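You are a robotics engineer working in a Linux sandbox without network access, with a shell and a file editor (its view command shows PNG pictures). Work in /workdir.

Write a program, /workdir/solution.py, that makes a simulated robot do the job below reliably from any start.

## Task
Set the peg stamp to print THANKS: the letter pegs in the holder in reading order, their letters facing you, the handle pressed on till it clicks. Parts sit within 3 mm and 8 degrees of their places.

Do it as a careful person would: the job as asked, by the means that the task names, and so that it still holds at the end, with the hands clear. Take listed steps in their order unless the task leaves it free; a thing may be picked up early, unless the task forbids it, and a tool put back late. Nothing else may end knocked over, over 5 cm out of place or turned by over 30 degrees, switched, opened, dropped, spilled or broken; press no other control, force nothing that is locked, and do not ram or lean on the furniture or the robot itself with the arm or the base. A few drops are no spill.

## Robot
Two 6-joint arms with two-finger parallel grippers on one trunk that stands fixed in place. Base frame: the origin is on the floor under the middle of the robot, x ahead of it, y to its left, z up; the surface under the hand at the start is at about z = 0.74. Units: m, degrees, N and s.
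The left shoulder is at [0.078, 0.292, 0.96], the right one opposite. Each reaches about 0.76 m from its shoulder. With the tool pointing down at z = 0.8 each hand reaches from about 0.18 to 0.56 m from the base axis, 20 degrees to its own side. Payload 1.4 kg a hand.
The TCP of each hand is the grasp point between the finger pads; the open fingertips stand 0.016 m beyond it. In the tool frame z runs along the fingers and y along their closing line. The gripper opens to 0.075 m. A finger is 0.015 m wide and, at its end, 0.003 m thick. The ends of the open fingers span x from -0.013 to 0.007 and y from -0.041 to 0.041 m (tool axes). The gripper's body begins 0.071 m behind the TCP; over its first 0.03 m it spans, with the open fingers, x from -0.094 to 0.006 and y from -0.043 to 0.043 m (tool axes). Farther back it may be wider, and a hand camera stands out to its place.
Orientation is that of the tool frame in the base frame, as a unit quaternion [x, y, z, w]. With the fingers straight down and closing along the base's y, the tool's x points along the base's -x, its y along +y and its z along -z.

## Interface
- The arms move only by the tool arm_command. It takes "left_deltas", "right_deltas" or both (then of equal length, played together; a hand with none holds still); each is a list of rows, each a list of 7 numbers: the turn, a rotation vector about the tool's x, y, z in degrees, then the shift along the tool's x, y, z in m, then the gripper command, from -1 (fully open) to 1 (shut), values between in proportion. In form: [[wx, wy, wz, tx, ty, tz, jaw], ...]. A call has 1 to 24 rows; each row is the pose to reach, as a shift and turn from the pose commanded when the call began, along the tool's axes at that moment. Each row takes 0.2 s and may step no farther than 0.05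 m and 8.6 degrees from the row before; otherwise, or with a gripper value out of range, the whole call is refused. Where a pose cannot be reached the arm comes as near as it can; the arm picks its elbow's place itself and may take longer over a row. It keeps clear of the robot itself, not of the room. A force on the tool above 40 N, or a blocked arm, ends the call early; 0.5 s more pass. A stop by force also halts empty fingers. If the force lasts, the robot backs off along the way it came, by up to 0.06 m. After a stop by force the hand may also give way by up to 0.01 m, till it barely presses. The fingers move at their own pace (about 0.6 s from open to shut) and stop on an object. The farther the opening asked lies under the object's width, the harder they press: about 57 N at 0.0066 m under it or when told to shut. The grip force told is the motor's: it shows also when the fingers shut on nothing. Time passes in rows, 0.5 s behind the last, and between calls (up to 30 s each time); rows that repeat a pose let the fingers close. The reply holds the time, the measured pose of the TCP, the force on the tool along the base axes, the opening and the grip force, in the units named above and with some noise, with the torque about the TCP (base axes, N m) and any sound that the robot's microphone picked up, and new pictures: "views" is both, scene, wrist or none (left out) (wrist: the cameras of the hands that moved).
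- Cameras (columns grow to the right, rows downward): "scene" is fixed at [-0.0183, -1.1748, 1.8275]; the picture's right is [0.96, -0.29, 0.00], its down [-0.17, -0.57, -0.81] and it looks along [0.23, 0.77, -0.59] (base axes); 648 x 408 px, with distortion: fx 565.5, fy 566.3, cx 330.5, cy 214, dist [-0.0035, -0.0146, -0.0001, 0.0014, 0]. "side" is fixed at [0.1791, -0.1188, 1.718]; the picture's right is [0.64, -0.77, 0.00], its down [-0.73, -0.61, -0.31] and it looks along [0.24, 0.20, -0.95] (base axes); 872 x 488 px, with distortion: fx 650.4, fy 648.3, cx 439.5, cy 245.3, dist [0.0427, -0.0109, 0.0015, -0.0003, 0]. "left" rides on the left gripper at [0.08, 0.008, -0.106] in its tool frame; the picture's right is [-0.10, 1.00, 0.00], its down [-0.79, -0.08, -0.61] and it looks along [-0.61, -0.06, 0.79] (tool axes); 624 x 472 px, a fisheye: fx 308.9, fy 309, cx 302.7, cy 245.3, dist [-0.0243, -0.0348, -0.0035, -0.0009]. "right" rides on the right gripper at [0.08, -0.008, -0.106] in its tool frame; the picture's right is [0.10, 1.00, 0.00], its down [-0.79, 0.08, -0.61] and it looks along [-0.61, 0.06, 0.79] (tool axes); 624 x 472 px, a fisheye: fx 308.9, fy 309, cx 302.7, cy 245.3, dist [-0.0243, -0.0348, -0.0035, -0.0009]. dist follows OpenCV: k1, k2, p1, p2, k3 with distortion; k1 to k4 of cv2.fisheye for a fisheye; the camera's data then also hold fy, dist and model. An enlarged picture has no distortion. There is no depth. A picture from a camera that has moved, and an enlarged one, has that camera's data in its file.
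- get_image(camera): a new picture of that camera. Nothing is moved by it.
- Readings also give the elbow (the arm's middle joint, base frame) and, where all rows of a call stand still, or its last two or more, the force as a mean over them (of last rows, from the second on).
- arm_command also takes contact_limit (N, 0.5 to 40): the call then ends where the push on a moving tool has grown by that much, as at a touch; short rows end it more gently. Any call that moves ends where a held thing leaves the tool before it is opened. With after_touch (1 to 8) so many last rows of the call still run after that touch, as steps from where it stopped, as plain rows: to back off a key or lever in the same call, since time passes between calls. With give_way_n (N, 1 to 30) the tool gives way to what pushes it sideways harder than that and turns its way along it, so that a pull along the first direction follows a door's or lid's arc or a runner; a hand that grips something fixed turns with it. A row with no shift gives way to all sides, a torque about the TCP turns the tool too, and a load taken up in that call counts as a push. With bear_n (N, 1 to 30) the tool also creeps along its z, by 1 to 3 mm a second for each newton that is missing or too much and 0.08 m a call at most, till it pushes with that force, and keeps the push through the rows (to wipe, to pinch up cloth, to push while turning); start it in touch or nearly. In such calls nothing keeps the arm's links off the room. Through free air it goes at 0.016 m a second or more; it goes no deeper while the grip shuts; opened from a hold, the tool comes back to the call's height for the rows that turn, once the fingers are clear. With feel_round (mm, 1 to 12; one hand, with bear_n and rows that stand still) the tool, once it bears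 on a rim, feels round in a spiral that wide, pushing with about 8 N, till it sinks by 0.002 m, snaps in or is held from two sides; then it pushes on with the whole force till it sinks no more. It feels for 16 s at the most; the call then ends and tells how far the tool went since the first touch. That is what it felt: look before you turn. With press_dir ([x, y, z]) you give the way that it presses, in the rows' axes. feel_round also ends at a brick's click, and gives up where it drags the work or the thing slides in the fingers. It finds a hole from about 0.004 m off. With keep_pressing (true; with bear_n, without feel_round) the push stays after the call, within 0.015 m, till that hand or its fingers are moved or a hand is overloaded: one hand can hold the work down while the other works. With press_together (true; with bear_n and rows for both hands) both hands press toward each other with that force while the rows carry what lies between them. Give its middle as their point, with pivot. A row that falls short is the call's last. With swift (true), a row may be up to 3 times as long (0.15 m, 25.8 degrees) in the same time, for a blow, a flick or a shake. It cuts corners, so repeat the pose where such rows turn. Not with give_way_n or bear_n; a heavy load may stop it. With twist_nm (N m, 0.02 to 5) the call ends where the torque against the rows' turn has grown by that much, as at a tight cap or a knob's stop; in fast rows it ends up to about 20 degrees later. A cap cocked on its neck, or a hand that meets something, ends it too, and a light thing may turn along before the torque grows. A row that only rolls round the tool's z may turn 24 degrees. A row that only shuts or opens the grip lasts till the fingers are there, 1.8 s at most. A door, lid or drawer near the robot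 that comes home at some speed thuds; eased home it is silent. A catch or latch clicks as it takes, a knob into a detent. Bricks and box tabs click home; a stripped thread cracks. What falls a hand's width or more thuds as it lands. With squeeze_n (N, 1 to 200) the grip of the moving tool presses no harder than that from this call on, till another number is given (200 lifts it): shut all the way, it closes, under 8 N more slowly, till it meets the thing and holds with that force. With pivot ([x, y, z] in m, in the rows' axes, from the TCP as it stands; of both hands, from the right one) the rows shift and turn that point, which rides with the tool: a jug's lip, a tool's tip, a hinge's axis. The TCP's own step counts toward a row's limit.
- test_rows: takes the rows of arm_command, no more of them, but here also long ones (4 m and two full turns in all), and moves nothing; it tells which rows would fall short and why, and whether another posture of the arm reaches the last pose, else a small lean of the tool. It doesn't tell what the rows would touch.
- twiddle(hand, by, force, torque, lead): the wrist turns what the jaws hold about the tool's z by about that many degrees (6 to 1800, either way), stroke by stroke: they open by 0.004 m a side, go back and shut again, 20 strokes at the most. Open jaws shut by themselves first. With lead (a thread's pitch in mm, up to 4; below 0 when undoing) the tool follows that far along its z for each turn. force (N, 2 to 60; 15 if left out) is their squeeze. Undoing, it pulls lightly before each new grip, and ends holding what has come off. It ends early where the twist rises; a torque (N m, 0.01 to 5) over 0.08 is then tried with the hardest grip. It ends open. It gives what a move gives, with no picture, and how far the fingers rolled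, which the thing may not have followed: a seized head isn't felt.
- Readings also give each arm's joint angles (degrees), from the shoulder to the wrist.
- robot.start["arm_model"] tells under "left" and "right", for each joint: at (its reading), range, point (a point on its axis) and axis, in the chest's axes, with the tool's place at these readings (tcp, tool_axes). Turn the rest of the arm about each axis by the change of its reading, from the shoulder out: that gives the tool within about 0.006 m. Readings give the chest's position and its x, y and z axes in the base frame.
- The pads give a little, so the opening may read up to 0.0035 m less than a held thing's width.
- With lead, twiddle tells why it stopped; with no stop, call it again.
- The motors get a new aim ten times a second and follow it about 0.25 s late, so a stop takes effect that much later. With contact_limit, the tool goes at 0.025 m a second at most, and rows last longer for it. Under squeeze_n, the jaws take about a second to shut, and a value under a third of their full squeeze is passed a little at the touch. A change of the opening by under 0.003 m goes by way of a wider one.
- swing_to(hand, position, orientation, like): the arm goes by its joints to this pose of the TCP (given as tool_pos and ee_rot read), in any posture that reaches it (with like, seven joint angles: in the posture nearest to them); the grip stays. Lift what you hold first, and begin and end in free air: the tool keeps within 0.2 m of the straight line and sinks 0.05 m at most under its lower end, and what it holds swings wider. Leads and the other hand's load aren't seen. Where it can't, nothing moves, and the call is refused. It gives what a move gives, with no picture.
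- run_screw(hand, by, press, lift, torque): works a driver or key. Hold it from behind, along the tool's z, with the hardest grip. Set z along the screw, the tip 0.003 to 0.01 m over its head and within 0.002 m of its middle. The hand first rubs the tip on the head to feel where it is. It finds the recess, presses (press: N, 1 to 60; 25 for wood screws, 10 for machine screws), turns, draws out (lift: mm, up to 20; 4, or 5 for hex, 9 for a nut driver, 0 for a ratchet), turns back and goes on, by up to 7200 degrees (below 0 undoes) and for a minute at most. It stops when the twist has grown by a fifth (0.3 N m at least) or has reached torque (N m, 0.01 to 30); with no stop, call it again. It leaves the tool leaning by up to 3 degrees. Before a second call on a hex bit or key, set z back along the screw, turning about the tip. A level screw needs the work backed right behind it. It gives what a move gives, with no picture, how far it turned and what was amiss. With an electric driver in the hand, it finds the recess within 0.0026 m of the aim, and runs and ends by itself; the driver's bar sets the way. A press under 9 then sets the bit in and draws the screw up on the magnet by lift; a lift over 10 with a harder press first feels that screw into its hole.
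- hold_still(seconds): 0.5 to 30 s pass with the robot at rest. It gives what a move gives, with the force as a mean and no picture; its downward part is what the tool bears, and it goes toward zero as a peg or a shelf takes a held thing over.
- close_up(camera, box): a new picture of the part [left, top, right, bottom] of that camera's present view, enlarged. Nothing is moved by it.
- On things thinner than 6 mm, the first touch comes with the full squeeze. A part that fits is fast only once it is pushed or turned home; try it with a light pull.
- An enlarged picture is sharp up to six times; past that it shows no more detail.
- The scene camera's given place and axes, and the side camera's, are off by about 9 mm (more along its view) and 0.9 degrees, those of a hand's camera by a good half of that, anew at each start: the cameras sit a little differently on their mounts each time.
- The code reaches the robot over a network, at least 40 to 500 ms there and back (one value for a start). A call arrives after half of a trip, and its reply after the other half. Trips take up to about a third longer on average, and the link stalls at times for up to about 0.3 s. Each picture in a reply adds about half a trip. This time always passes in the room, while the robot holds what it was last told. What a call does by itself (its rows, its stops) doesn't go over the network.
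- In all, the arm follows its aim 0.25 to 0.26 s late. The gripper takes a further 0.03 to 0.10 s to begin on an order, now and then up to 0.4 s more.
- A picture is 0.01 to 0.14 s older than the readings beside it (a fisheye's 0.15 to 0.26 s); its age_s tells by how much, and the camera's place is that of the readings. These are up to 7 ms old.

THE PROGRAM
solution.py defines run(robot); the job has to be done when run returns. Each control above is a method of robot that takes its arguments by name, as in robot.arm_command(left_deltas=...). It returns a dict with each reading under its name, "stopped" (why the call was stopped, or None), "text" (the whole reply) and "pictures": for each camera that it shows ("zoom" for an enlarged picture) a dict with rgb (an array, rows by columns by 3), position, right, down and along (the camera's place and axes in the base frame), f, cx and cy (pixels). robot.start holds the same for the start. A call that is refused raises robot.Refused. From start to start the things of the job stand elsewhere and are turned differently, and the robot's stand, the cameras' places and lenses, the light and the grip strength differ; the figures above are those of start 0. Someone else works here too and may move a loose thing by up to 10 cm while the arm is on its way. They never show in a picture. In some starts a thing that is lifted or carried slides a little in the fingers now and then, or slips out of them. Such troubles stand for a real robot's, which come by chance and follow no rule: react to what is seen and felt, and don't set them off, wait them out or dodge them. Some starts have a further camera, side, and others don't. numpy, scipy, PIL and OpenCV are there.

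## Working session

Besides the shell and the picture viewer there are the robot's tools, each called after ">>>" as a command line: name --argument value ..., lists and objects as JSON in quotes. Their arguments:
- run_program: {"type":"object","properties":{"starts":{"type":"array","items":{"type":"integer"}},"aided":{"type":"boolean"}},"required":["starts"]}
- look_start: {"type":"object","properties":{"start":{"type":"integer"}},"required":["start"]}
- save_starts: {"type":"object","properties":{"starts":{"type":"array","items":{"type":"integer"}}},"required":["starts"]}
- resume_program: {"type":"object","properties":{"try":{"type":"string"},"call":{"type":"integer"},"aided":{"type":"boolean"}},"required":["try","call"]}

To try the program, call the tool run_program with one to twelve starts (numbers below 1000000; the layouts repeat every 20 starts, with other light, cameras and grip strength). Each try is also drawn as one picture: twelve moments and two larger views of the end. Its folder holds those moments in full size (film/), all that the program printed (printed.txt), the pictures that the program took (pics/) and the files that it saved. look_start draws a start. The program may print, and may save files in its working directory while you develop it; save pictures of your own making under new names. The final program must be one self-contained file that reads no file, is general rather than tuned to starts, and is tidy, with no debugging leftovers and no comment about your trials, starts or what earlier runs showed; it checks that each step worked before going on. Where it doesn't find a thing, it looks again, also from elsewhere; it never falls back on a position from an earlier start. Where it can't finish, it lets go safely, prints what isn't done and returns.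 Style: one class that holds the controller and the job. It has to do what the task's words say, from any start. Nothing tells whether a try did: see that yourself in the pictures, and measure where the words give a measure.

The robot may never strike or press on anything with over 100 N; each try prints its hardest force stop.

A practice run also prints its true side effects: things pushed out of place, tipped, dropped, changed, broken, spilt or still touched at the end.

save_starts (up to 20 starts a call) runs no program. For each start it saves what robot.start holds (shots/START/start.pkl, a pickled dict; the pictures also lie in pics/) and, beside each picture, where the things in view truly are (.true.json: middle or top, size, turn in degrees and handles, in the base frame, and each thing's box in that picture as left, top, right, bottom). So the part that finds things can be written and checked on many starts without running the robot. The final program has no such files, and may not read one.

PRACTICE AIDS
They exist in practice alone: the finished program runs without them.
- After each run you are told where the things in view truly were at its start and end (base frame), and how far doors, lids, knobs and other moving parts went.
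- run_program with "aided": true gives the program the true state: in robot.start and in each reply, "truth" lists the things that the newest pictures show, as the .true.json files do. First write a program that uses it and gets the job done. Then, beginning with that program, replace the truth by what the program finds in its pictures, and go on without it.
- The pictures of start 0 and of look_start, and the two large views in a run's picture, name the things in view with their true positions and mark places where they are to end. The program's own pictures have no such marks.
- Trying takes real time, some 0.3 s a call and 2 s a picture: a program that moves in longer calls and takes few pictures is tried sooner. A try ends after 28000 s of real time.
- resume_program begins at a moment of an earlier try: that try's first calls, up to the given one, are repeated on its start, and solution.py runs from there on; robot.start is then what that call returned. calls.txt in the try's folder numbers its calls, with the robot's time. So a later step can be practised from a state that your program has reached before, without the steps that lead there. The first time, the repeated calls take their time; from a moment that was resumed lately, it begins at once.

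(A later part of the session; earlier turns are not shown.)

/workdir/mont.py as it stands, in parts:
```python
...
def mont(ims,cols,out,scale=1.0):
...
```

View /workdir/v/a.png

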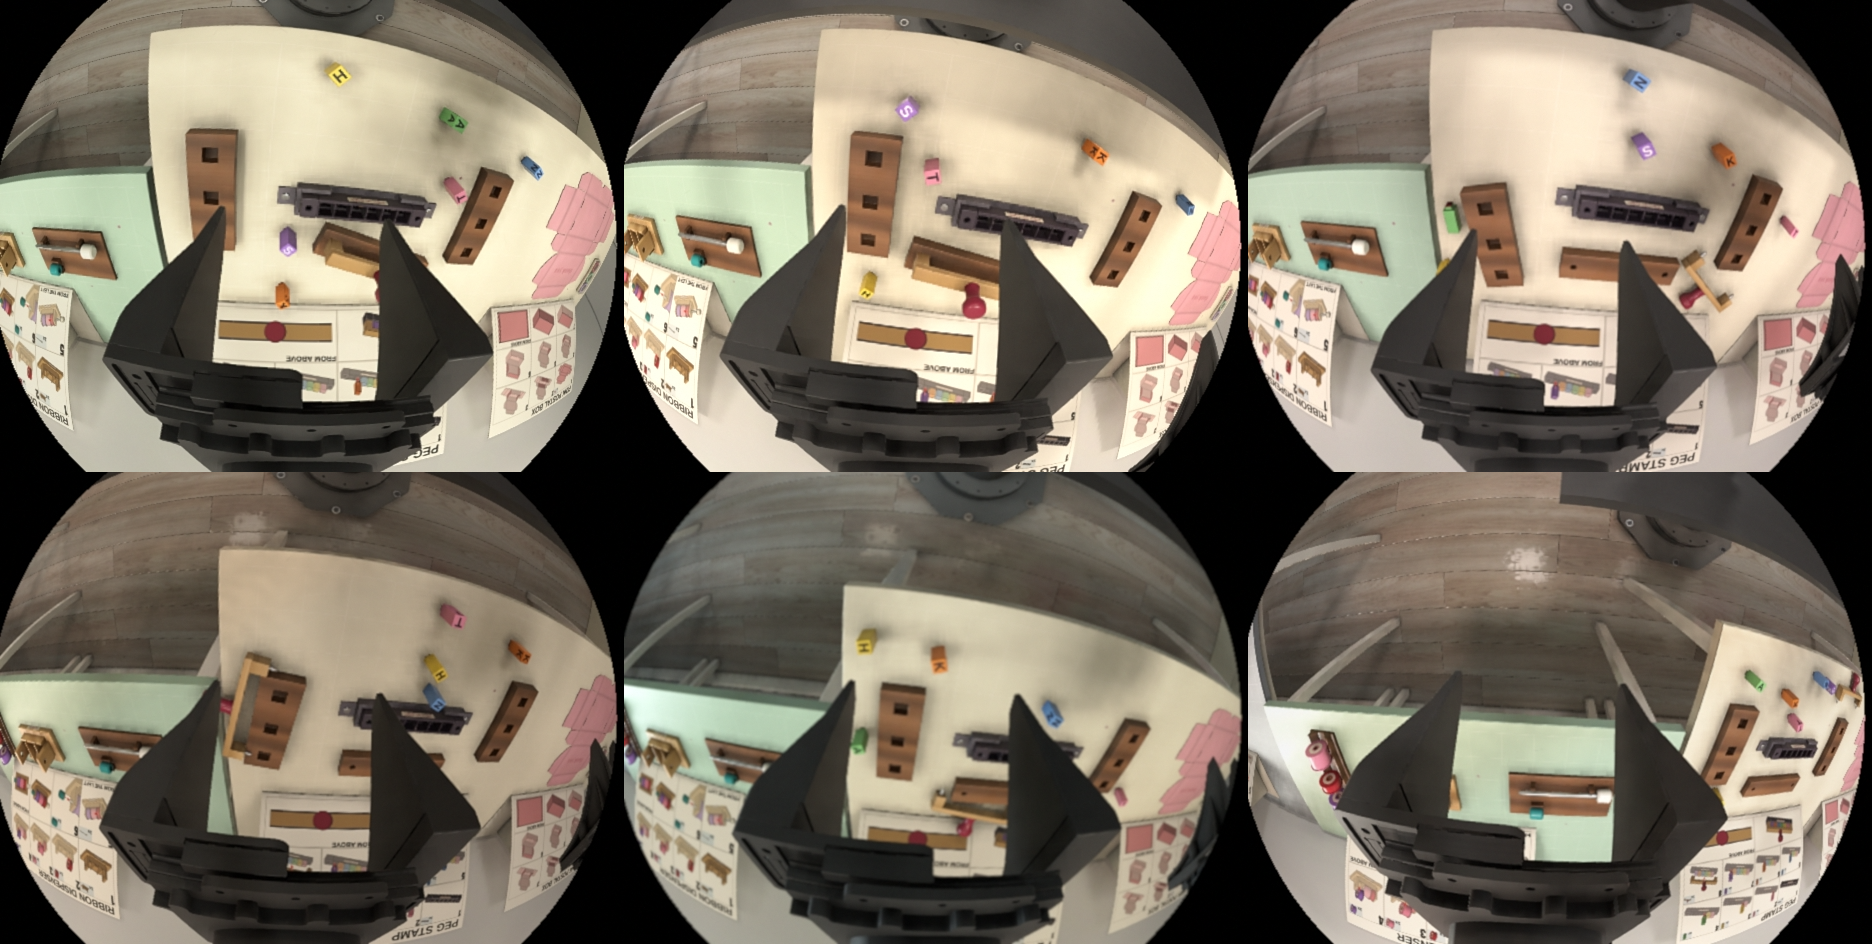

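View /workdir/v/b.png

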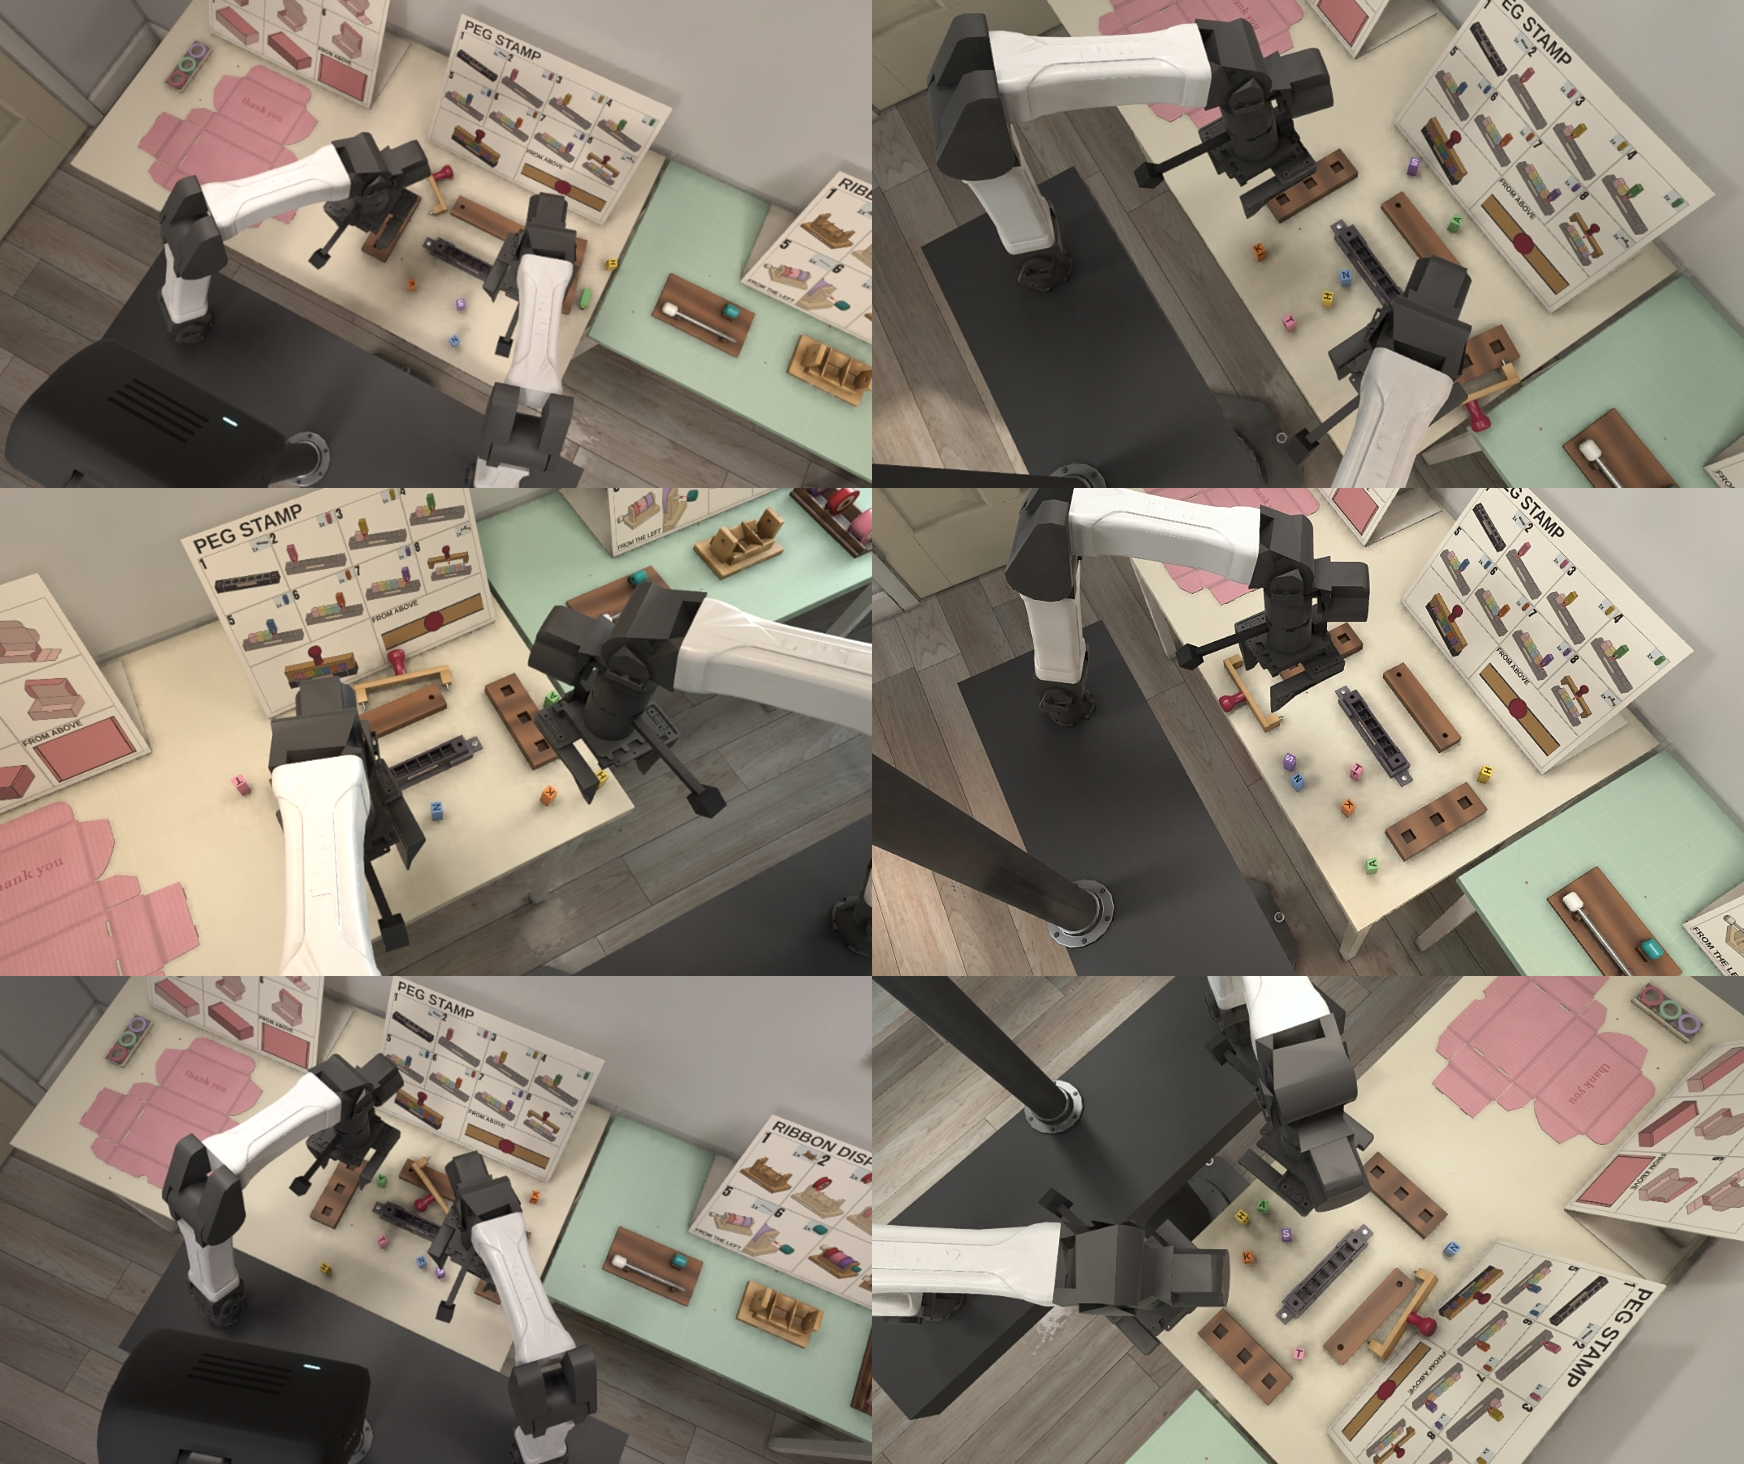

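```bash
cd /workdir; cat > cam.py <<'E'
import numpy as np,cv2,json,pickle
def project(c,P):
    P=np.atleast_2d(np.asarray(P,float))-np.asarray(c['position'])
    x=P@np.asarray(c['right']);y=P@np.asarray(c['down']);z=P@np.asarray(c['along'])
    fy=c.get('fy',c['f']);d=c.get('dist')
    if c.get('model')=='fisheye':
        r=np.hypot(x,y)+1e-12;th=np.arctan2(r,z)
        td=th*(1+d[0]*th**2+d[1]*th**4+d[2]*th**6+d[3]*th**8)
        a=x/r*td;b=y/r*td
    else:
        a=x/z;b=y/z
        if d is not None:
            r2=a*a+b*b;k=1+d[0]*r2+d[1]*r2**2+d[4]*r2**3
            a,b=a*k+2*d[2]*a*b+d[3]*(r2+2*a*a),b*k+d[2]*(r2+2*b*b)+2*d[3]*a*b
    return np.stack([c['cx']+c['f']*a,c['cy']+fy*b],-1)
def ortho(c,x0,x1,y0,y1,z,res):
    xs=np.arange(x1,x0,-res);ys=np.arange(y1,y0,-res)
    X,Y=np.meshgrid(xs,ys,indexing='ij')
    uv=project(c,np.stack([X.ravel(),Y.ravel(),np.full(X.size,z)],-1)).reshape(*X.shape,2).astype(np.float32)
    return cv2.remap(c['rgb'],uv[...,0],uv[...,1],cv2.INTER_CUBIC)
def start(s): return pickle.load(open(f'/workdir/shots/{s}/start.pkl','rb'))
def truth(s):
    import glob
    th={}
    for f in sorted(glob.glob(f'/workdir/shots/{s}/pics/*.true.json')):
        for t in json.load(open(f))['things']:
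            if 'size' in t: th[(t['name'],tuple(t['centre']))]=t
    return list(th.values())
E
python3 -c "
from cam import *; from mont import mont
ims=[]
for s in range(20):
    st=start(s); h=[t for t in truth(s) if t['name']=='peg holder'][0]['centre']
    im=ortho(st['pictures']['side'],h[0]-.22,h[0]+.26,h[1]-.33,h[1]+.33,.75,.0014)[...,::-1].copy()
    cv2.putText(im,str(s),(5,25),0,.8,(255,0,255),2); ims.append(im)
mont(ims,4,'v/a.png')
"
```

```text
(no output)
```

View /workdir/v/a.png

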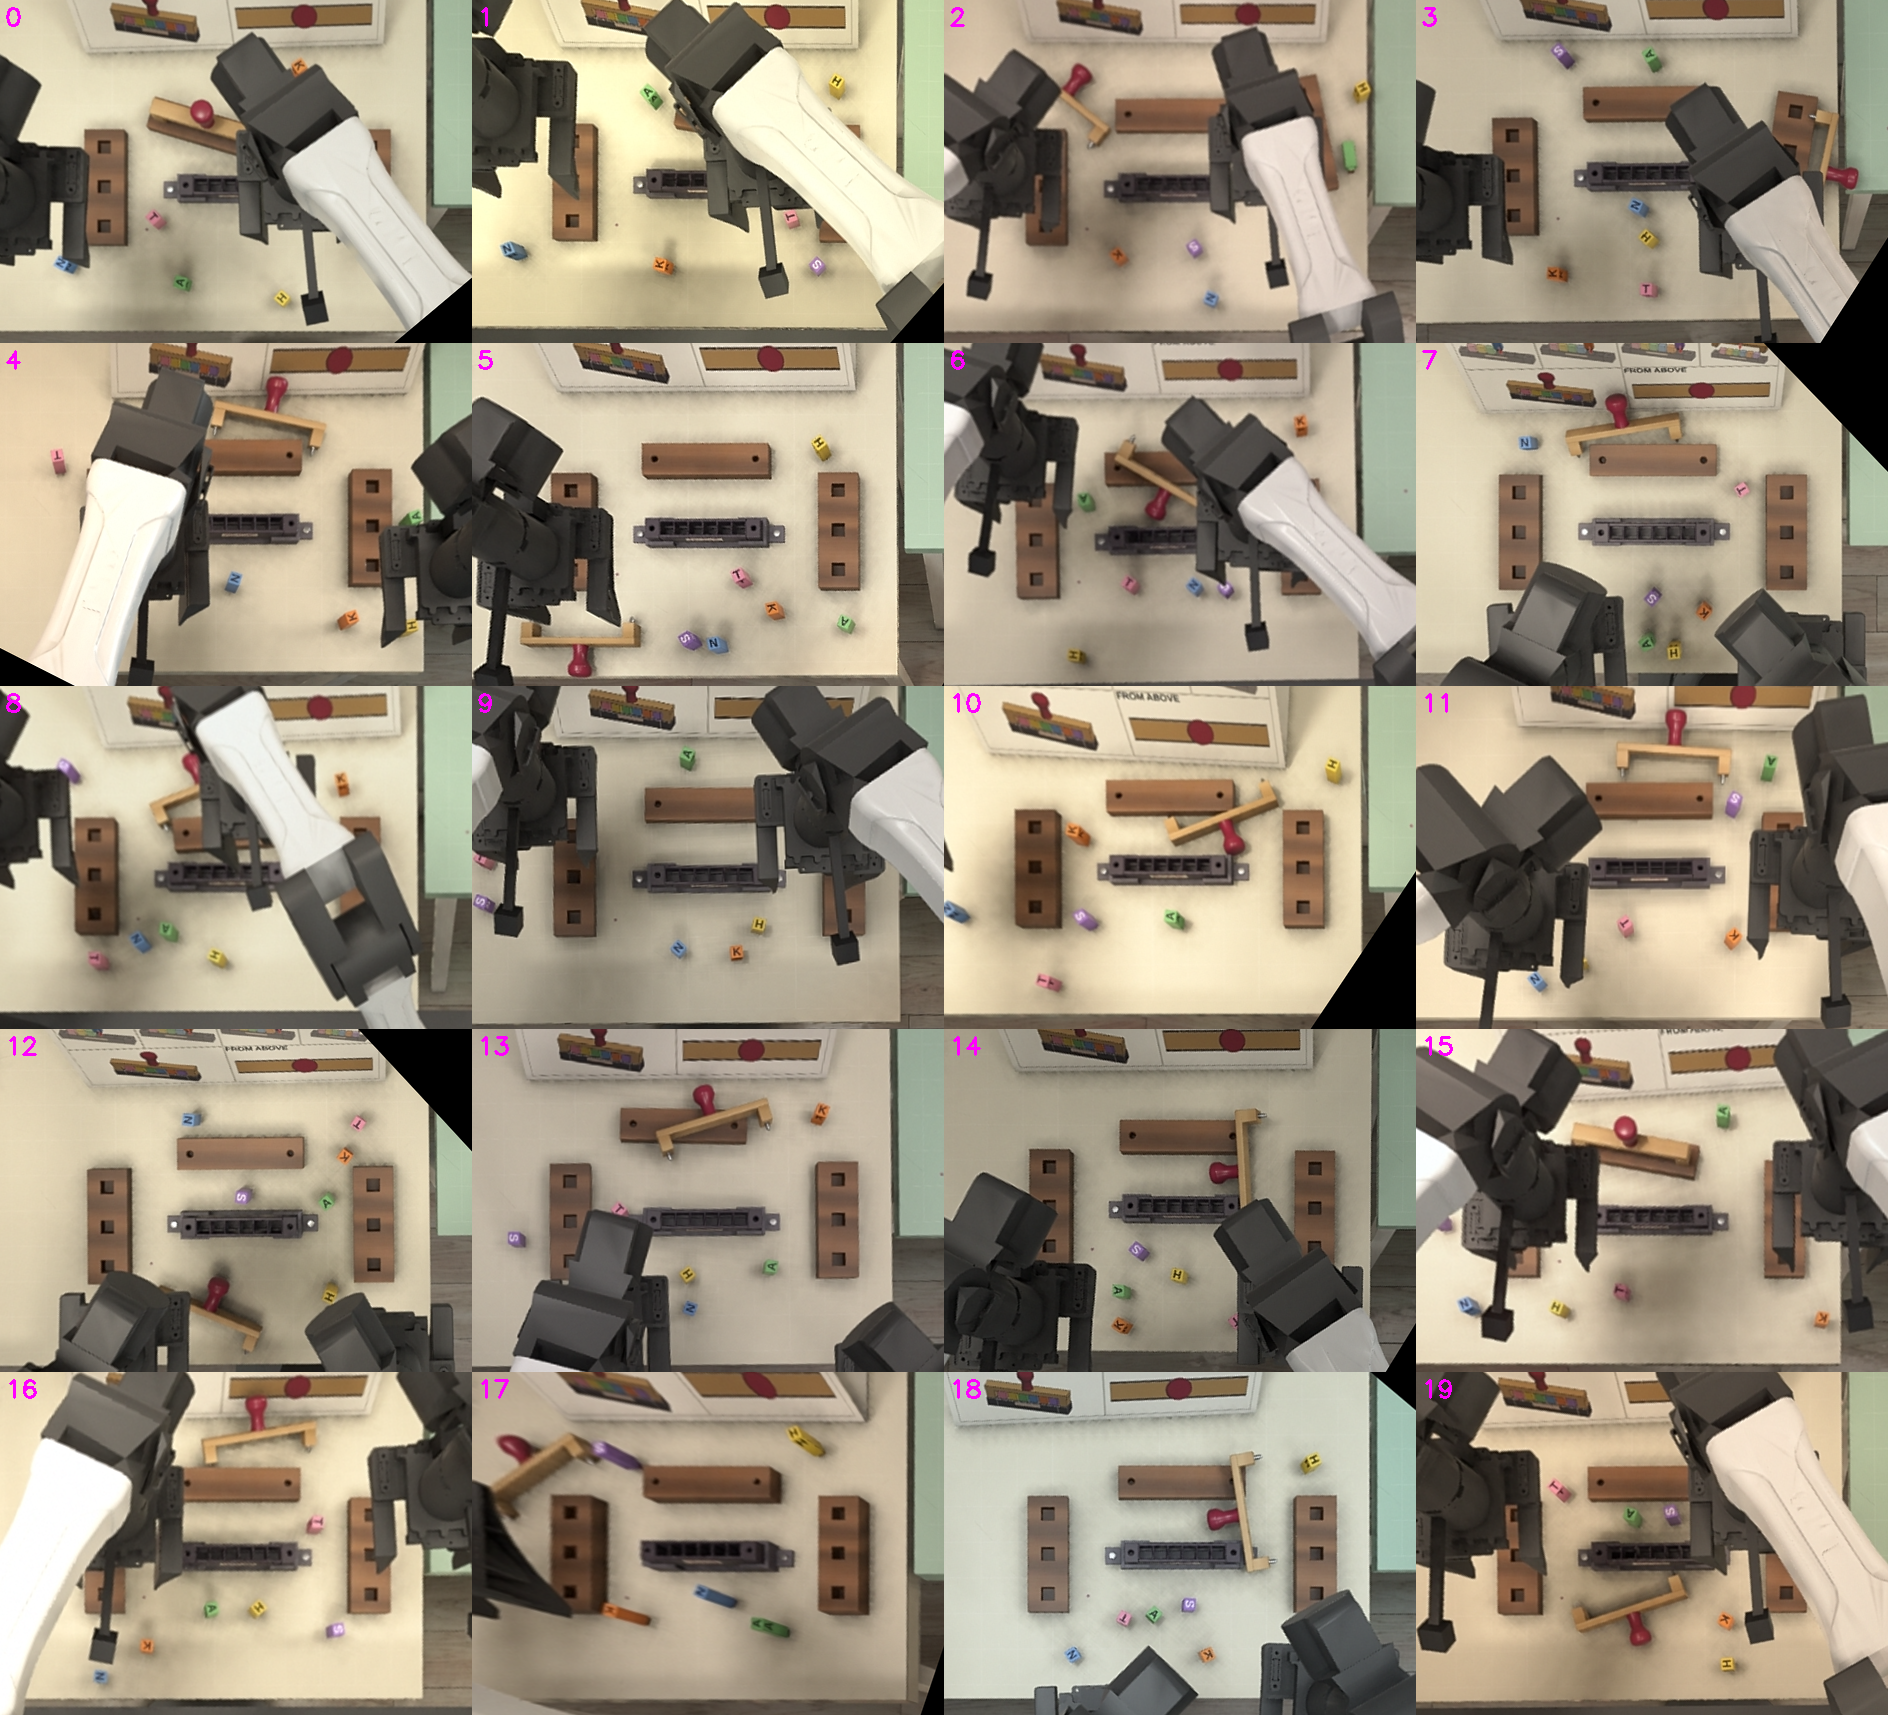

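>>> look_start --start 5

```text
clock: 0.0
left_tool_pos: [0.3085, 0.1259, 0.9677]
left_ee_rot: [0.001, 1.0, -0.004, 0.0]
left_contact_force: [0.7, 0.1, 0.3]
left_torque: [0.03, 0.04, 0.02]
left_gripper_width: 0.075
left_grip_force: 0.0
left_joint angles: [30.6, 14.9, 0.0, 90.5, 74.4, 89.7, 30.5]
left_elbow: [0.1364, 0.2545, 1.2159]
right_tool_pos: [0.2728, -0.444, 0.991]
right_ee_rot: [-0.001, 1.0, -0.005, -0.002]
right_contact_force: [-0.1, 0.5, -0.3]
right_torque: [-0.02, -0.02, 0.01]
right_gripper_width: 0.0747
right_grip_force: 0.1
right_joint angles: [-29.0, 4.6, 0.0, 97.3, 77.9, 90.6, -29.0]
right_elbow: [0.0951, -0.3208, 1.2228]
chest position: [-0.0002, 0.0001, 0.96]
chest axes: [[1.0, 0.0004, 0.0], [-0.0004, 1.0, 0.0], [0.0, 0.0, 1.0]]
pictures: runs/002_start5/pics/000_scene.png, runs/002_start5/pics/000_right.png, runs/002_start5/pics/000_left.png, runs/002_start5/pics/000_side.png
```

View /workdir/runs/002_start5/pics/000_side.png

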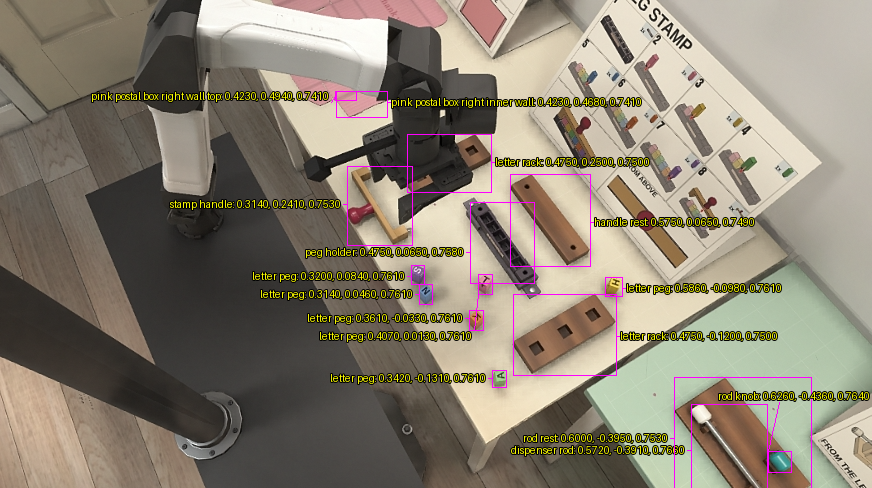

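```bash
cd /workdir; ls runs runs/*; cat > solution.py <<'E'
import numpy as np, pickle
from scipy.spatial.transform import Rotation as Rot
def run(robot):
    st=robot.start
    print(st.get('truth'))
    print([m for m in dir(robot) if not m.startswith('_')])
    def Rdown(yaw,pitch=0):
        return Rot.from_euler('z',yaw,degrees=True)*Rot.from_euler('y',-pitch,degrees=True)*Rot.from_quat([0,1,0,0])
    def go(h,p,R):
        r=robot.swing_to(hand=h,position=list(map(float,p)),orientation=list(map(float,R.as_quat())))
        print(r['text']); return r
    def proj(c,P):
        P=np.asarray(P,float)-c['position'];x=P@c['right'];y=P@c['down'];z=P@c['along']
        r=np.hypot(x,y);th=np.arctan2(r,z);d=c['dist']
        td=th*(1+d[0]*th**2+d[1]*th**4+d[2]*th**6+d[3]*th**8)
        return c['cx']+c['f']*x/r*td,c['cy']+c['f']*y/r*td
    def zoom(h,P,w):
        c=robot.get_image(camera=h)['pictures'][h]
        u,v=proj(c,P)
        r=robot.close_up(camera=h,box=[int(u-w),int(v-w*.75),int(u+w),int(v+w*.75)])
        print(r['text']); print({k:(v if k!='rgb' else v.shape) for k,v in r['pictures']['zoom'].items()})
    go('left',[0.3,0.35,0.97],Rdown(0))
    go('right',[0.45,0.03,0.87],Rdown(0))
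    zoom('right',[0.475,0.065,0.768],150)
    zoom('right',[0.475,0.125,0.768],50)
    go('right',[0.42,0.03,0.84],Rdown(0,20))
    zoom('right',[0.475,0.065,0.768],120)
    go('right',[0.40,0.03,0.82],Rdown(0))
    zoom('right',[0.407,0.013,0.768],70)
    go('right',[0.55,0.03,0.93],Rdown(0,30))
    zoom('right',[0.72,0.065,0.85],200)
    go('left',[0.33,0.24,0.85],Rdown(0))
    zoom('left',[0.314,0.241,0.753],190)
    zoom('left',[0.33,0.31,0.753],50)
E
```

```text
runs:
002_start5

runs/002_start5:
pics
```

>>> run_program --starts '[5]' --aided true

```text
start 5: the program crashed; ended at 1 s after 2 calls; force stops 0; side effects: none; picture: runs/003_start5/film.png
truly, at the start (base frame, m): letter peg middle [0.407, 0.013, 0.761], turned -67.0 degrees; letter peg middle [0.586, -0.098, 0.761], turned -143.0 degrees; letter peg middle [0.342, -0.131, 0.761], turned 68.0 degrees; letter peg middle [0.314, 0.046, 0.761], turned 102.0 degrees; letter peg middle [0.361, -0.033, 0.761], turned -168.0 degrees; letter peg middle [0.32, 0.084, 0.761], turned 32.0 degrees; stamp handle middle [0.314, 0.241, 0.753], turned -90.0 degrees; peg holder middle [0.475, 0.065, 0.758], turned -90.0 degrees; letter rack middle [0.475, 0.25, 0.75], turned -90.0 degrees; handle rest middle [0.575, 0.065, 0.749], turned -90.0 degrees; letter rack middle [0.475, -0.12, 0.75], turned -90.0 degrees; dispenser rod middle [0.572, -0.391, 0.766], turned -57.0 degrees; rod rest middle [0.6, -0.395, 0.753], turned -90.0 degrees; rod knob middle [0.626, -0.436, 0.764], turned 87.0 degrees; pink postal box right inner wall middle [0.423, 0.468, 0.741], turned to 0.0 degrees (shut 90.0, open 0.0); pink postal box right wall top middle [0.423, 0.494, 0.741], turned to 0.0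 degrees (shut 90.0, open 0.0)
truly, at the end (base frame, m): letter peg middle [0.407, 0.013, 0.761], turned -67.0 degrees; letter peg middle [0.586, -0.098, 0.761], turned -143.0 degrees; letter peg middle [0.342, -0.131, 0.761], turned 68.0 degrees; letter peg middle [0.314, 0.046, 0.761], turned 102.0 degrees; letter peg middle [0.361, -0.033, 0.761], turned -168.0 degrees; letter peg middle [0.32, 0.084, 0.761], turned 32.0 degrees; stamp handle middle [0.314, 0.241, 0.753], turned -90.0 degrees; pink postal box right inner wall middle [0.423, 0.468, 0.741], turned to 0.0 degrees (shut 90.0, open 0.0); pink postal box right front ear middle [0.347, 0.524, 0.741], turned to -0.0 degrees (shut 90.0, open 0.0); pink postal box right wall top middle [0.423, 0.494, 0.741], turned to 0.0 degrees (shut 90.0, open 0.0); letter rack middle [0.475, 0.25, 0.75], turned -90.0 degrees; pink postal box right outer wall middle [0.423, 0.52, 0.741], turned to 0.0 degrees (shut 90.0, open 0.0); pink postal box right back ear middle [0.499, 0.524, 0.741], turned to 0.0 degrees (shut 90.0, open 0.0); pink postal box front wall middle [0.346, 0.635, 0.741], turned to 0.0 degrees (shut 90.0, open 0.0); dispenser rod middle [0.572, -0.391, 0.766], turned -57.0 degrees; pink postal box middle [0.423, 0.635, 0.741], turned -90.0 degrees
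truly, parts that move: pink postal box right inner wall turns from 90 (shut) to 0 (open) degrees: 0 at the start, 0 to 0 on the way, 0 at the end; pink postal box right wall top turns from 90 (shut) to 0 (open) degrees: 0 at the start, 0 to 0 on the way, 0 at the end; pink postal box right front ear turns from 90 (shut) to 0 (open) degrees: -0 at the start, -0 to -0 on the way, -0 at the end; pink postal box right outer wall turns from 90 (shut) to 0 (open) degrees: 0 at the start, 0 to 0 on the way, 0 at the end; pink postal box right back ear turns from 90 (shut) to 0 (open) degrees: 0 at the start, 0 to 0 on the way, 0 at the end; pink postal box front wall turns from 90 (shut) to 0 (open) degrees: 0 at the start, 0 to 0 on the way, 0 at the end
p_z': [0.74, 0.758]}, {'name': 'letter rack', 'centre': [0.475, -0.12, 0.75], 'size': [0.056, 0.16, 0.02], 'yaw': -90.0, 'tilt': 0, 'foot_top_z': [0.74, 0.76]}, {'name': 'dispenser rod', 'centre': [0.572, -0.391, 0.766], 'size': [0.022, 0.022, 0.15], 'yaw': -57.0, 'tilt': 90, 'foot_top_z': [0.755, 0.777]}, {'name': 'rod rest', 'centre': [0.6, -0.395, 0.753], 'size': [0.18, 0.1, 0.026], 'yaw': -90.0, 'tilt': 0, 'foot_top_z': [0.74, 0.766]}, {'name': 'rod knob', 'centre': [0.626, -0.436, 0.764], 'size': [0.022, 0.022, 0.024], 'yaw': 87.0, 'tilt': 90, 'foot_top_z': [0.753, 0.775]}, {'name': 'pink postal box right inner wall', 'centre': [0.423, 0.468, 0.741], 'handles': [[0.423, 0.452, 0.741]], 'moves': 'turns', 'axis': [-1.0, 0.0, 0.0], 'pivot': [0.423, 0.492, 0.741], 'now': 0.0, 'shut_open': [90.0, 0.0]}, {'name': 'pink postal box right wall top', 'centre': [0.423, 0.494, 0.741], 'moves': 'turns', 'axis': [-1.0, 0.0, 0.0], 'pivot': [0.423, 0.496, 0.741], 'now': 0.0, 'shut_open': [90.0, 0.0]}]
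['Refused', 'start']
clock: 1.2
left_tool_pos: [0.3022, 0.3507, 0.9689]
left_ee_rot: [-0.001, 1.0, 0.002, 0.001]
left_contact_force: [2.7, 0.7, 0.7]
left_torque: [0.02, -0.02, 0.09]
left_gripper_width: 0.075
left_grip_force: 0.2
left_joint angles: [-9.9, 4.0, 0.0, 102.9, 72.9, 90.2, -9.9]
left_elbow: [0.0986, 0.304, 1.2218]
right_tool_pos: [0.2729, -0.4438, 0.9909]
right_ee_rot: [-0.001, 1.0, -0.005, -0.001]
right_contact_force: [0.9, -0.4, -0.1]
right_torque: [0.0, 0.02, 0.01]
right_gripper_width: 0.0747
right_grip_force: 0.0
right_joint angles: [-28.9, 4.6, 0.0, 97.3, 77.9, 90.6, -29.0]
right_elbow: [0.0951, -0.3208, 1.2228]
chest position: [-0.0002, 0.0001, 0.96]
chest axes: [[1.0, 0.0001, 0.0], [-0.0001, 1.0, 0.0], [0.0, 0.0, 1.0]]
Traceback (most recent call last):
  File "solution.py", line 23, in run
    go('right',[0.45,0.03,0.87],Rdown(0))
    ~~^^^^^^^^^^^^^^^^^^^^^^^^^^^^^^^^^^^
  File "solution.py", line 10, in go
    r=robot.swing_to(hand=h,position=list(map(float,p)),orientation=list(map(float,R.as_quat())))
Refused: it found no way there; nothing moved
```

```bash
cd /workdir; cat > kin.py <<'E'
import numpy as np
from scipy.spatial.transform import Rotation as Rot
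from cam import *
def rodr(a,t):
    K=np.array([[0,-a[2],a[1]],[a[2],0,-a[0]],[-a[1],a[0],0]])
    return np.eye(3)+np.sin(t)*K+(1-np.cos(t))*K@K
class Arm:
    def __init__(s,st,h):
        m=st['arm_model'][h];idx=[0,1,3,4,5,6]
        C=np.array(st['chest axes']).T;c=np.array(st['chest position'])
        s.at=np.radians(np.array(m['at'])[idx]);s.rng=np.radians(np.array(m['range'])[idx])
        s.pt=np.array(m['point'])[idx]@C.T+c;ax=np.array(m['axis'])[idx]@C.T;s.ax=ax/np.linalg.norm(ax,axis=1)[:,None]
        s.tcp=C@np.array(m['tcp'])+c;s.R=Rot.from_matrix(C@np.array(m['tool_axes']).T).as_matrix()
    def fk(s,q,full=False):
        R=np.eye(3);t=np.zeros(3);P=[];A=[]
        for i in range(6):
            P.append(R@s.pt[i]+t);A.append(R@s.ax[i])
            Q=rodr(s.ax[i],q[i]-s.at[i]);t=t+R@(s.pt[i]-Q@s.pt[i]);R=R@Q
        if full: return R@s.tcp+t,R@s.R,np.array(P),np.array(A)
        return R@s.tcp+t,R@s.R
    def ik(s,p,R,q0=None):
        q=(s.at if q0 is None else q0).copy()
        for it in range(60):
            p1,R1,P,A=s.fk(q,True)
            e=np.r_[p-p1,0.2*Rot.from_matrix(R@R1.T).as_rotvec()]
            if np.linalg.norm(e)<1e-5:break
            J=np.r_[np.cross(A,p1-P).T,0.2*A.T]
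            dq=np.linalg.solve(J.T@J+1e-4*np.eye(6),J.T@e)
            dq*=min(1,.5/np.abs(dq).max())
            q=np.clip(q+dq,s.rng[:,0],s.rng[:,1])
        return q,np.linalg.norm(e)
def Rdown(yaw,pitch=0):
    return (Rot.from_euler('z',yaw,degrees=True)*Rot.from_euler('y',-pitch,degrees=True)*Rot.from_quat([0,1,0,0])).as_matrix()
if __name__=='__main__':
    np.set_printoptions(precision=4,suppress=True,linewidth=200)
    for s in (0,5,9):
      st=start(s)
      for h in ('left','right'):
        a=Arm(st,h);p,R,P,A=a.fk(np.radians([0,0,90,90,90,0]),True)
        print(s,h,p,R.ravel());
        if s==0:print(P);print(A)
    a=Arm(start(0),'right')
    for pitch in (0,10,20,30,45):
      for z in (0.775,0.80,0.83,0.87,0.92,0.97):
        ok=[r for r in np.arange(0.1,0.8,.01) if a.ik(np.array([0.06+r,-0.3,z]),Rdown(0,pitch))[1]<1e-4]
        print(pitch,z,round(min(ok),2),round(max(ok),2))
E
python3 kin.py
```

```text
0 left [0.2807 0.2999 1.0438] [-1.     -0.0004 -0.0002 -0.0004  1.      0.0001  0.0002  0.0001 -1.    ]
[[0.0597 0.2998 0.9192]
 [0.0797 0.2998 0.9601]
 [0.0797 0.2998 1.2241]
 [0.3247 0.2999 1.2841]
 [0.3642 0.3    1.2101]
 [0.3247 0.2999 1.1748]]
[[ 0.      0.     -1.    ]
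 [-0.0004  1.      0.    ]
 [-0.0004  1.     -0.    ]
 [-0.0004  1.     -0.    ]
 [ 1.      0.0004 -0.0002]
 [ 0.0002 -0.0001  1.    ]]
0 right [ 0.2809 -0.3001  1.0438] [-1.     -0.0004 -0.0002 -0.0004  1.      0.      0.0002  0.     -1.    ]
[[ 0.0599 -0.3002  0.9192]
 [ 0.0799 -0.3001  0.9601]
 [ 0.08   -0.3001  1.2241]
 [ 0.325  -0.3001  1.2841]
 [ 0.3645 -0.3001  1.2101]
 [ 0.3249 -0.3001  1.1748]]
[[ 0.      0.      1.    ]
 [-0.0004  1.      0.    ]
 [-0.0004  1.      0.    ]
 [-0.0004  1.      0.    ]
 [-1.     -0.0004  0.0002]
 [-0.0001  0.     -1.    ]]
5 left [0.2807 0.3002 1.0437] [-1.     -0.0003  0.     -0.0003  1.     -0.     -0.     -0.     -1.    ]
5 right [ 0.2809 -0.2998  1.0438] [-1.     -0.0003  0.0001 -0.0003  1.      0.     -0.0001  0.     -1.    ]
9 left [0.2811 0.3    1.0437] [-1.     -0.      0.0001 -0.      1.     -0.     -0.0001 -0.     -1.    ]
9 right [ 0.2811 -0.3     1.0437] [-1.      0.0001 -0.0001  0.0001  1.     -0.0001  0.0001 -0.0001 -1.    ]
0 0.775 0.1 0.48
0 0.8 0.1 0.48
0 0.83 0.1 0.48
0 0.87 0.1 0.46
0 0.92 0.1 0.44
0 0.97 0.1 0.39
10 0.775 0.1 0.53
10 0.8 0.1 0.52
10 0.83 0.1 0.52
10 0.87 0.1 0.51
10 0.92 0.1 0.49
10 0.97 0.1 0.46
20 0.775 0.13 0.57
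20 0.8 0.1 0.57
20 0.83 0.1 0.56
20 0.87 0.1 0.55
20 0.92 0.1 0.53
20 0.97 0.1 0.51
30 0.775 0.18 0.61
30 0.8 0.16 0.61
30 0.83 0.1 0.6
30 0.87 0.1 0.59
30 0.92 0.1 0.58
30 0.97 0.1 0.55
45 0.775 0.25 0.67
45 0.8 0.24 0.67
45 0.83 0.21 0.67
45 0.87 0.13 0.66
45 0.92 0.1 0.64
45 0.97 0.1 0.63
```

```bash
cd /workdir; python3 - <<'E'
s=open('solution.py').read()
s=s[:s.index("    go('left',[0.3,0.35")]
s=s.replace("    print(st.get('truth'))\n","").replace("print(r['text']); return r","print(h,p,r[h+'_tool_pos'],r[h+'_ee_rot'],r[h+'_contact_force'],r[h+'_joint angles']); return r")
s+='''    go('left',[0.33,0.24,0.85],Rdown(0))
    zoom('left',[0.314,0.241,0.753],190)
    zoom('left',[0.33,0.31,0.753],50)
    go('left',[0.45,0.10,0.85],Rdown(0,10))
    zoom('left',[0.475,0.065,0.768],130)
    zoom('left',[0.475,0.125,0.768],50)
    go('left',[0.52,0.10,0.83],Rdown(0,20))
    zoom('left',[0.475,0.065,0.768],150)
    zoom('left',[0.475,0.125,0.768],50)
    go('left',[0.53,0.12,0.93],Rdown(0,45))
    zoom('left',[0.72,0.065,0.85],200)
    go('left',[0.33,0.14,0.85],Rdown(0,35))
    zoom('left',[0.475,0.065,0.768],80)
    zoom('left',[0.32,0.06,0.76],80)
'''
open('solution.py','w').write(s)
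E
```

```text
(no output)
```

>>> run_program --starts '[5]' --aided true

```text
start 5: the program crashed; ended at 1 s after 3 calls; force stops 0; side effects: none; picture: runs/004_start5/film.png
truly, at the start (base frame, m): letter peg middle [0.407, 0.013, 0.761], turned -67.0 degrees; letter peg middle [0.586, -0.098, 0.761], turned -143.0 degrees; letter peg middle [0.342, -0.131, 0.761], turned 68.0 degrees; letter peg middle [0.314, 0.046, 0.761], turned 102.0 degrees; letter peg middle [0.361, -0.033, 0.761], turned -168.0 degrees; letter peg middle [0.32, 0.084, 0.761], turned 32.0 degrees; stamp handle middle [0.314, 0.241, 0.753], turned -90.0 degrees; peg holder middle [0.475, 0.065, 0.758], turned -90.0 degrees; letter rack middle [0.475, 0.25, 0.75], turned -90.0 degrees; handle rest middle [0.575, 0.065, 0.749], turned -90.0 degrees; letter rack middle [0.475, -0.12, 0.75], turned -90.0 degrees; dispenser rod middle [0.572, -0.391, 0.766], turned -57.0 degrees; rod rest middle [0.6, -0.395, 0.753], turned -90.0 degrees; rod knob middle [0.626, -0.436, 0.764], turned 87.0 degrees; pink postal box right inner wall middle [0.423, 0.468, 0.741], turned to 0.0 degrees (shut 90.0, open 0.0); pink postal box right wall top middle [0.423, 0.494, 0.741], turned to 0.0 degrees (shut 90.0, open 0.0)
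truly, at the end (base frame, m): letter peg middle [0.407, 0.013, 0.761], turned -67.0 degrees; letter peg middle [0.586, -0.098, 0.761], turned -143.0 degrees; letter peg middle [0.342, -0.131, 0.761], turned 68.0 degrees; letter peg middle [0.314, 0.046, 0.761], turned 102.0 degrees; letter peg middle [0.361, -0.033, 0.761], turned -168.0 degrees; letter peg middle [0.32, 0.084, 0.761], turned 32.0 degrees; stamp handle middle [0.314, 0.241, 0.753], turned -90.0 degrees; letter rack middle [0.475, 0.25, 0.75], turned -90.0 degrees; peg holder middle [0.475, 0.065, 0.758], turned -90.0 degrees; pink postal box right inner wall middle [0.423, 0.468, 0.741], turned to 0.0 degrees (shut 90.0, open 0.0); pink postal box right wall top middle [0.423, 0.494, 0.741], turned to 0.0 degrees (shut 90.0, open 0.0); pink postal box right front ear middle [0.347, 0.524, 0.741], turned to -0.0 degrees (shut 90.0, open 0.0); pink postal box right outer wall middle [0.423, 0.52, 0.741], turned to 0.0 degrees (shut 90.0, open 0.0); handle rest middle [0.575, 0.065, 0.749], turned -90.0 degrees; pink postal box right back ear middle [0.499, 0.524, 0.741], turned to 0.0 degrees (shut 90.0, open 0.0); dispenser rod middle [0.572, -0.391, 0.766], turned -57.0 degrees
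truly, parts that move: pink postal box right inner wall turns from 90 (shut) to 0 (open) degrees: 0 at the start, 0 to 0 on the way, 0 at the end; pink postal box right wall top turns from 90 (shut) to 0 (open) degrees: 0 at the start, 0 to 0 on the way, 0 at the end; pink postal box right front ear turns from 90 (shut) to 0 (open) degrees: -0 at the start, -0 to -0 on the way, -0 at the end; pink postal box right outer wall turns from 90 (shut) to 0 (open) degrees: 0 at the start, 0 to 0 on the way, 0 at the end; pink postal box right back ear turns from 90 (shut) to 0 (open) degrees: 0 at the start, 0 to 0 on the way, 0 at the end
['Refused', 'start']
left [0.33, 0.24, 0.85] [0.3334, 0.2394, 0.8514] [-0.002, 1.0, -0.001, 0.004] [0.9, 0.3, 1.7] [10.8, 17.4, 0.0, 114.7, 47.4, 90.0, 11.0]
Traceback (most recent call last):
  File "solution.py", line 22, in run
    zoom('left',[0.314,0.241,0.753],190)
    ~~~~^^^^^^^^^^^^^^^^^^^^^^^^^^^^^^^^
  File "solution.py", line 19, in zoom
    r=robot.close_up(camera=h,box=[int(u-w),int(v-w*.75),int(u+w),int(v+w*.75)])
Refused: -12 is not a number from 0 to 472
```

```bash
cd /workdir; sed -i 's/box=\[int(u-w),int(v-w\*.75),int(u+w),int(v+w\*.75)\]/box=[max(0,int(u-w)),max(0,int(v-w*.75)),min(624,int(u+w)),min(472,int(v+w*.75))]/' solution.py; sed -i "s/print(r\['text'\]); print({k/print(r['text'][:300]); print({k/" solution.py
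```

```text
(no output)
```

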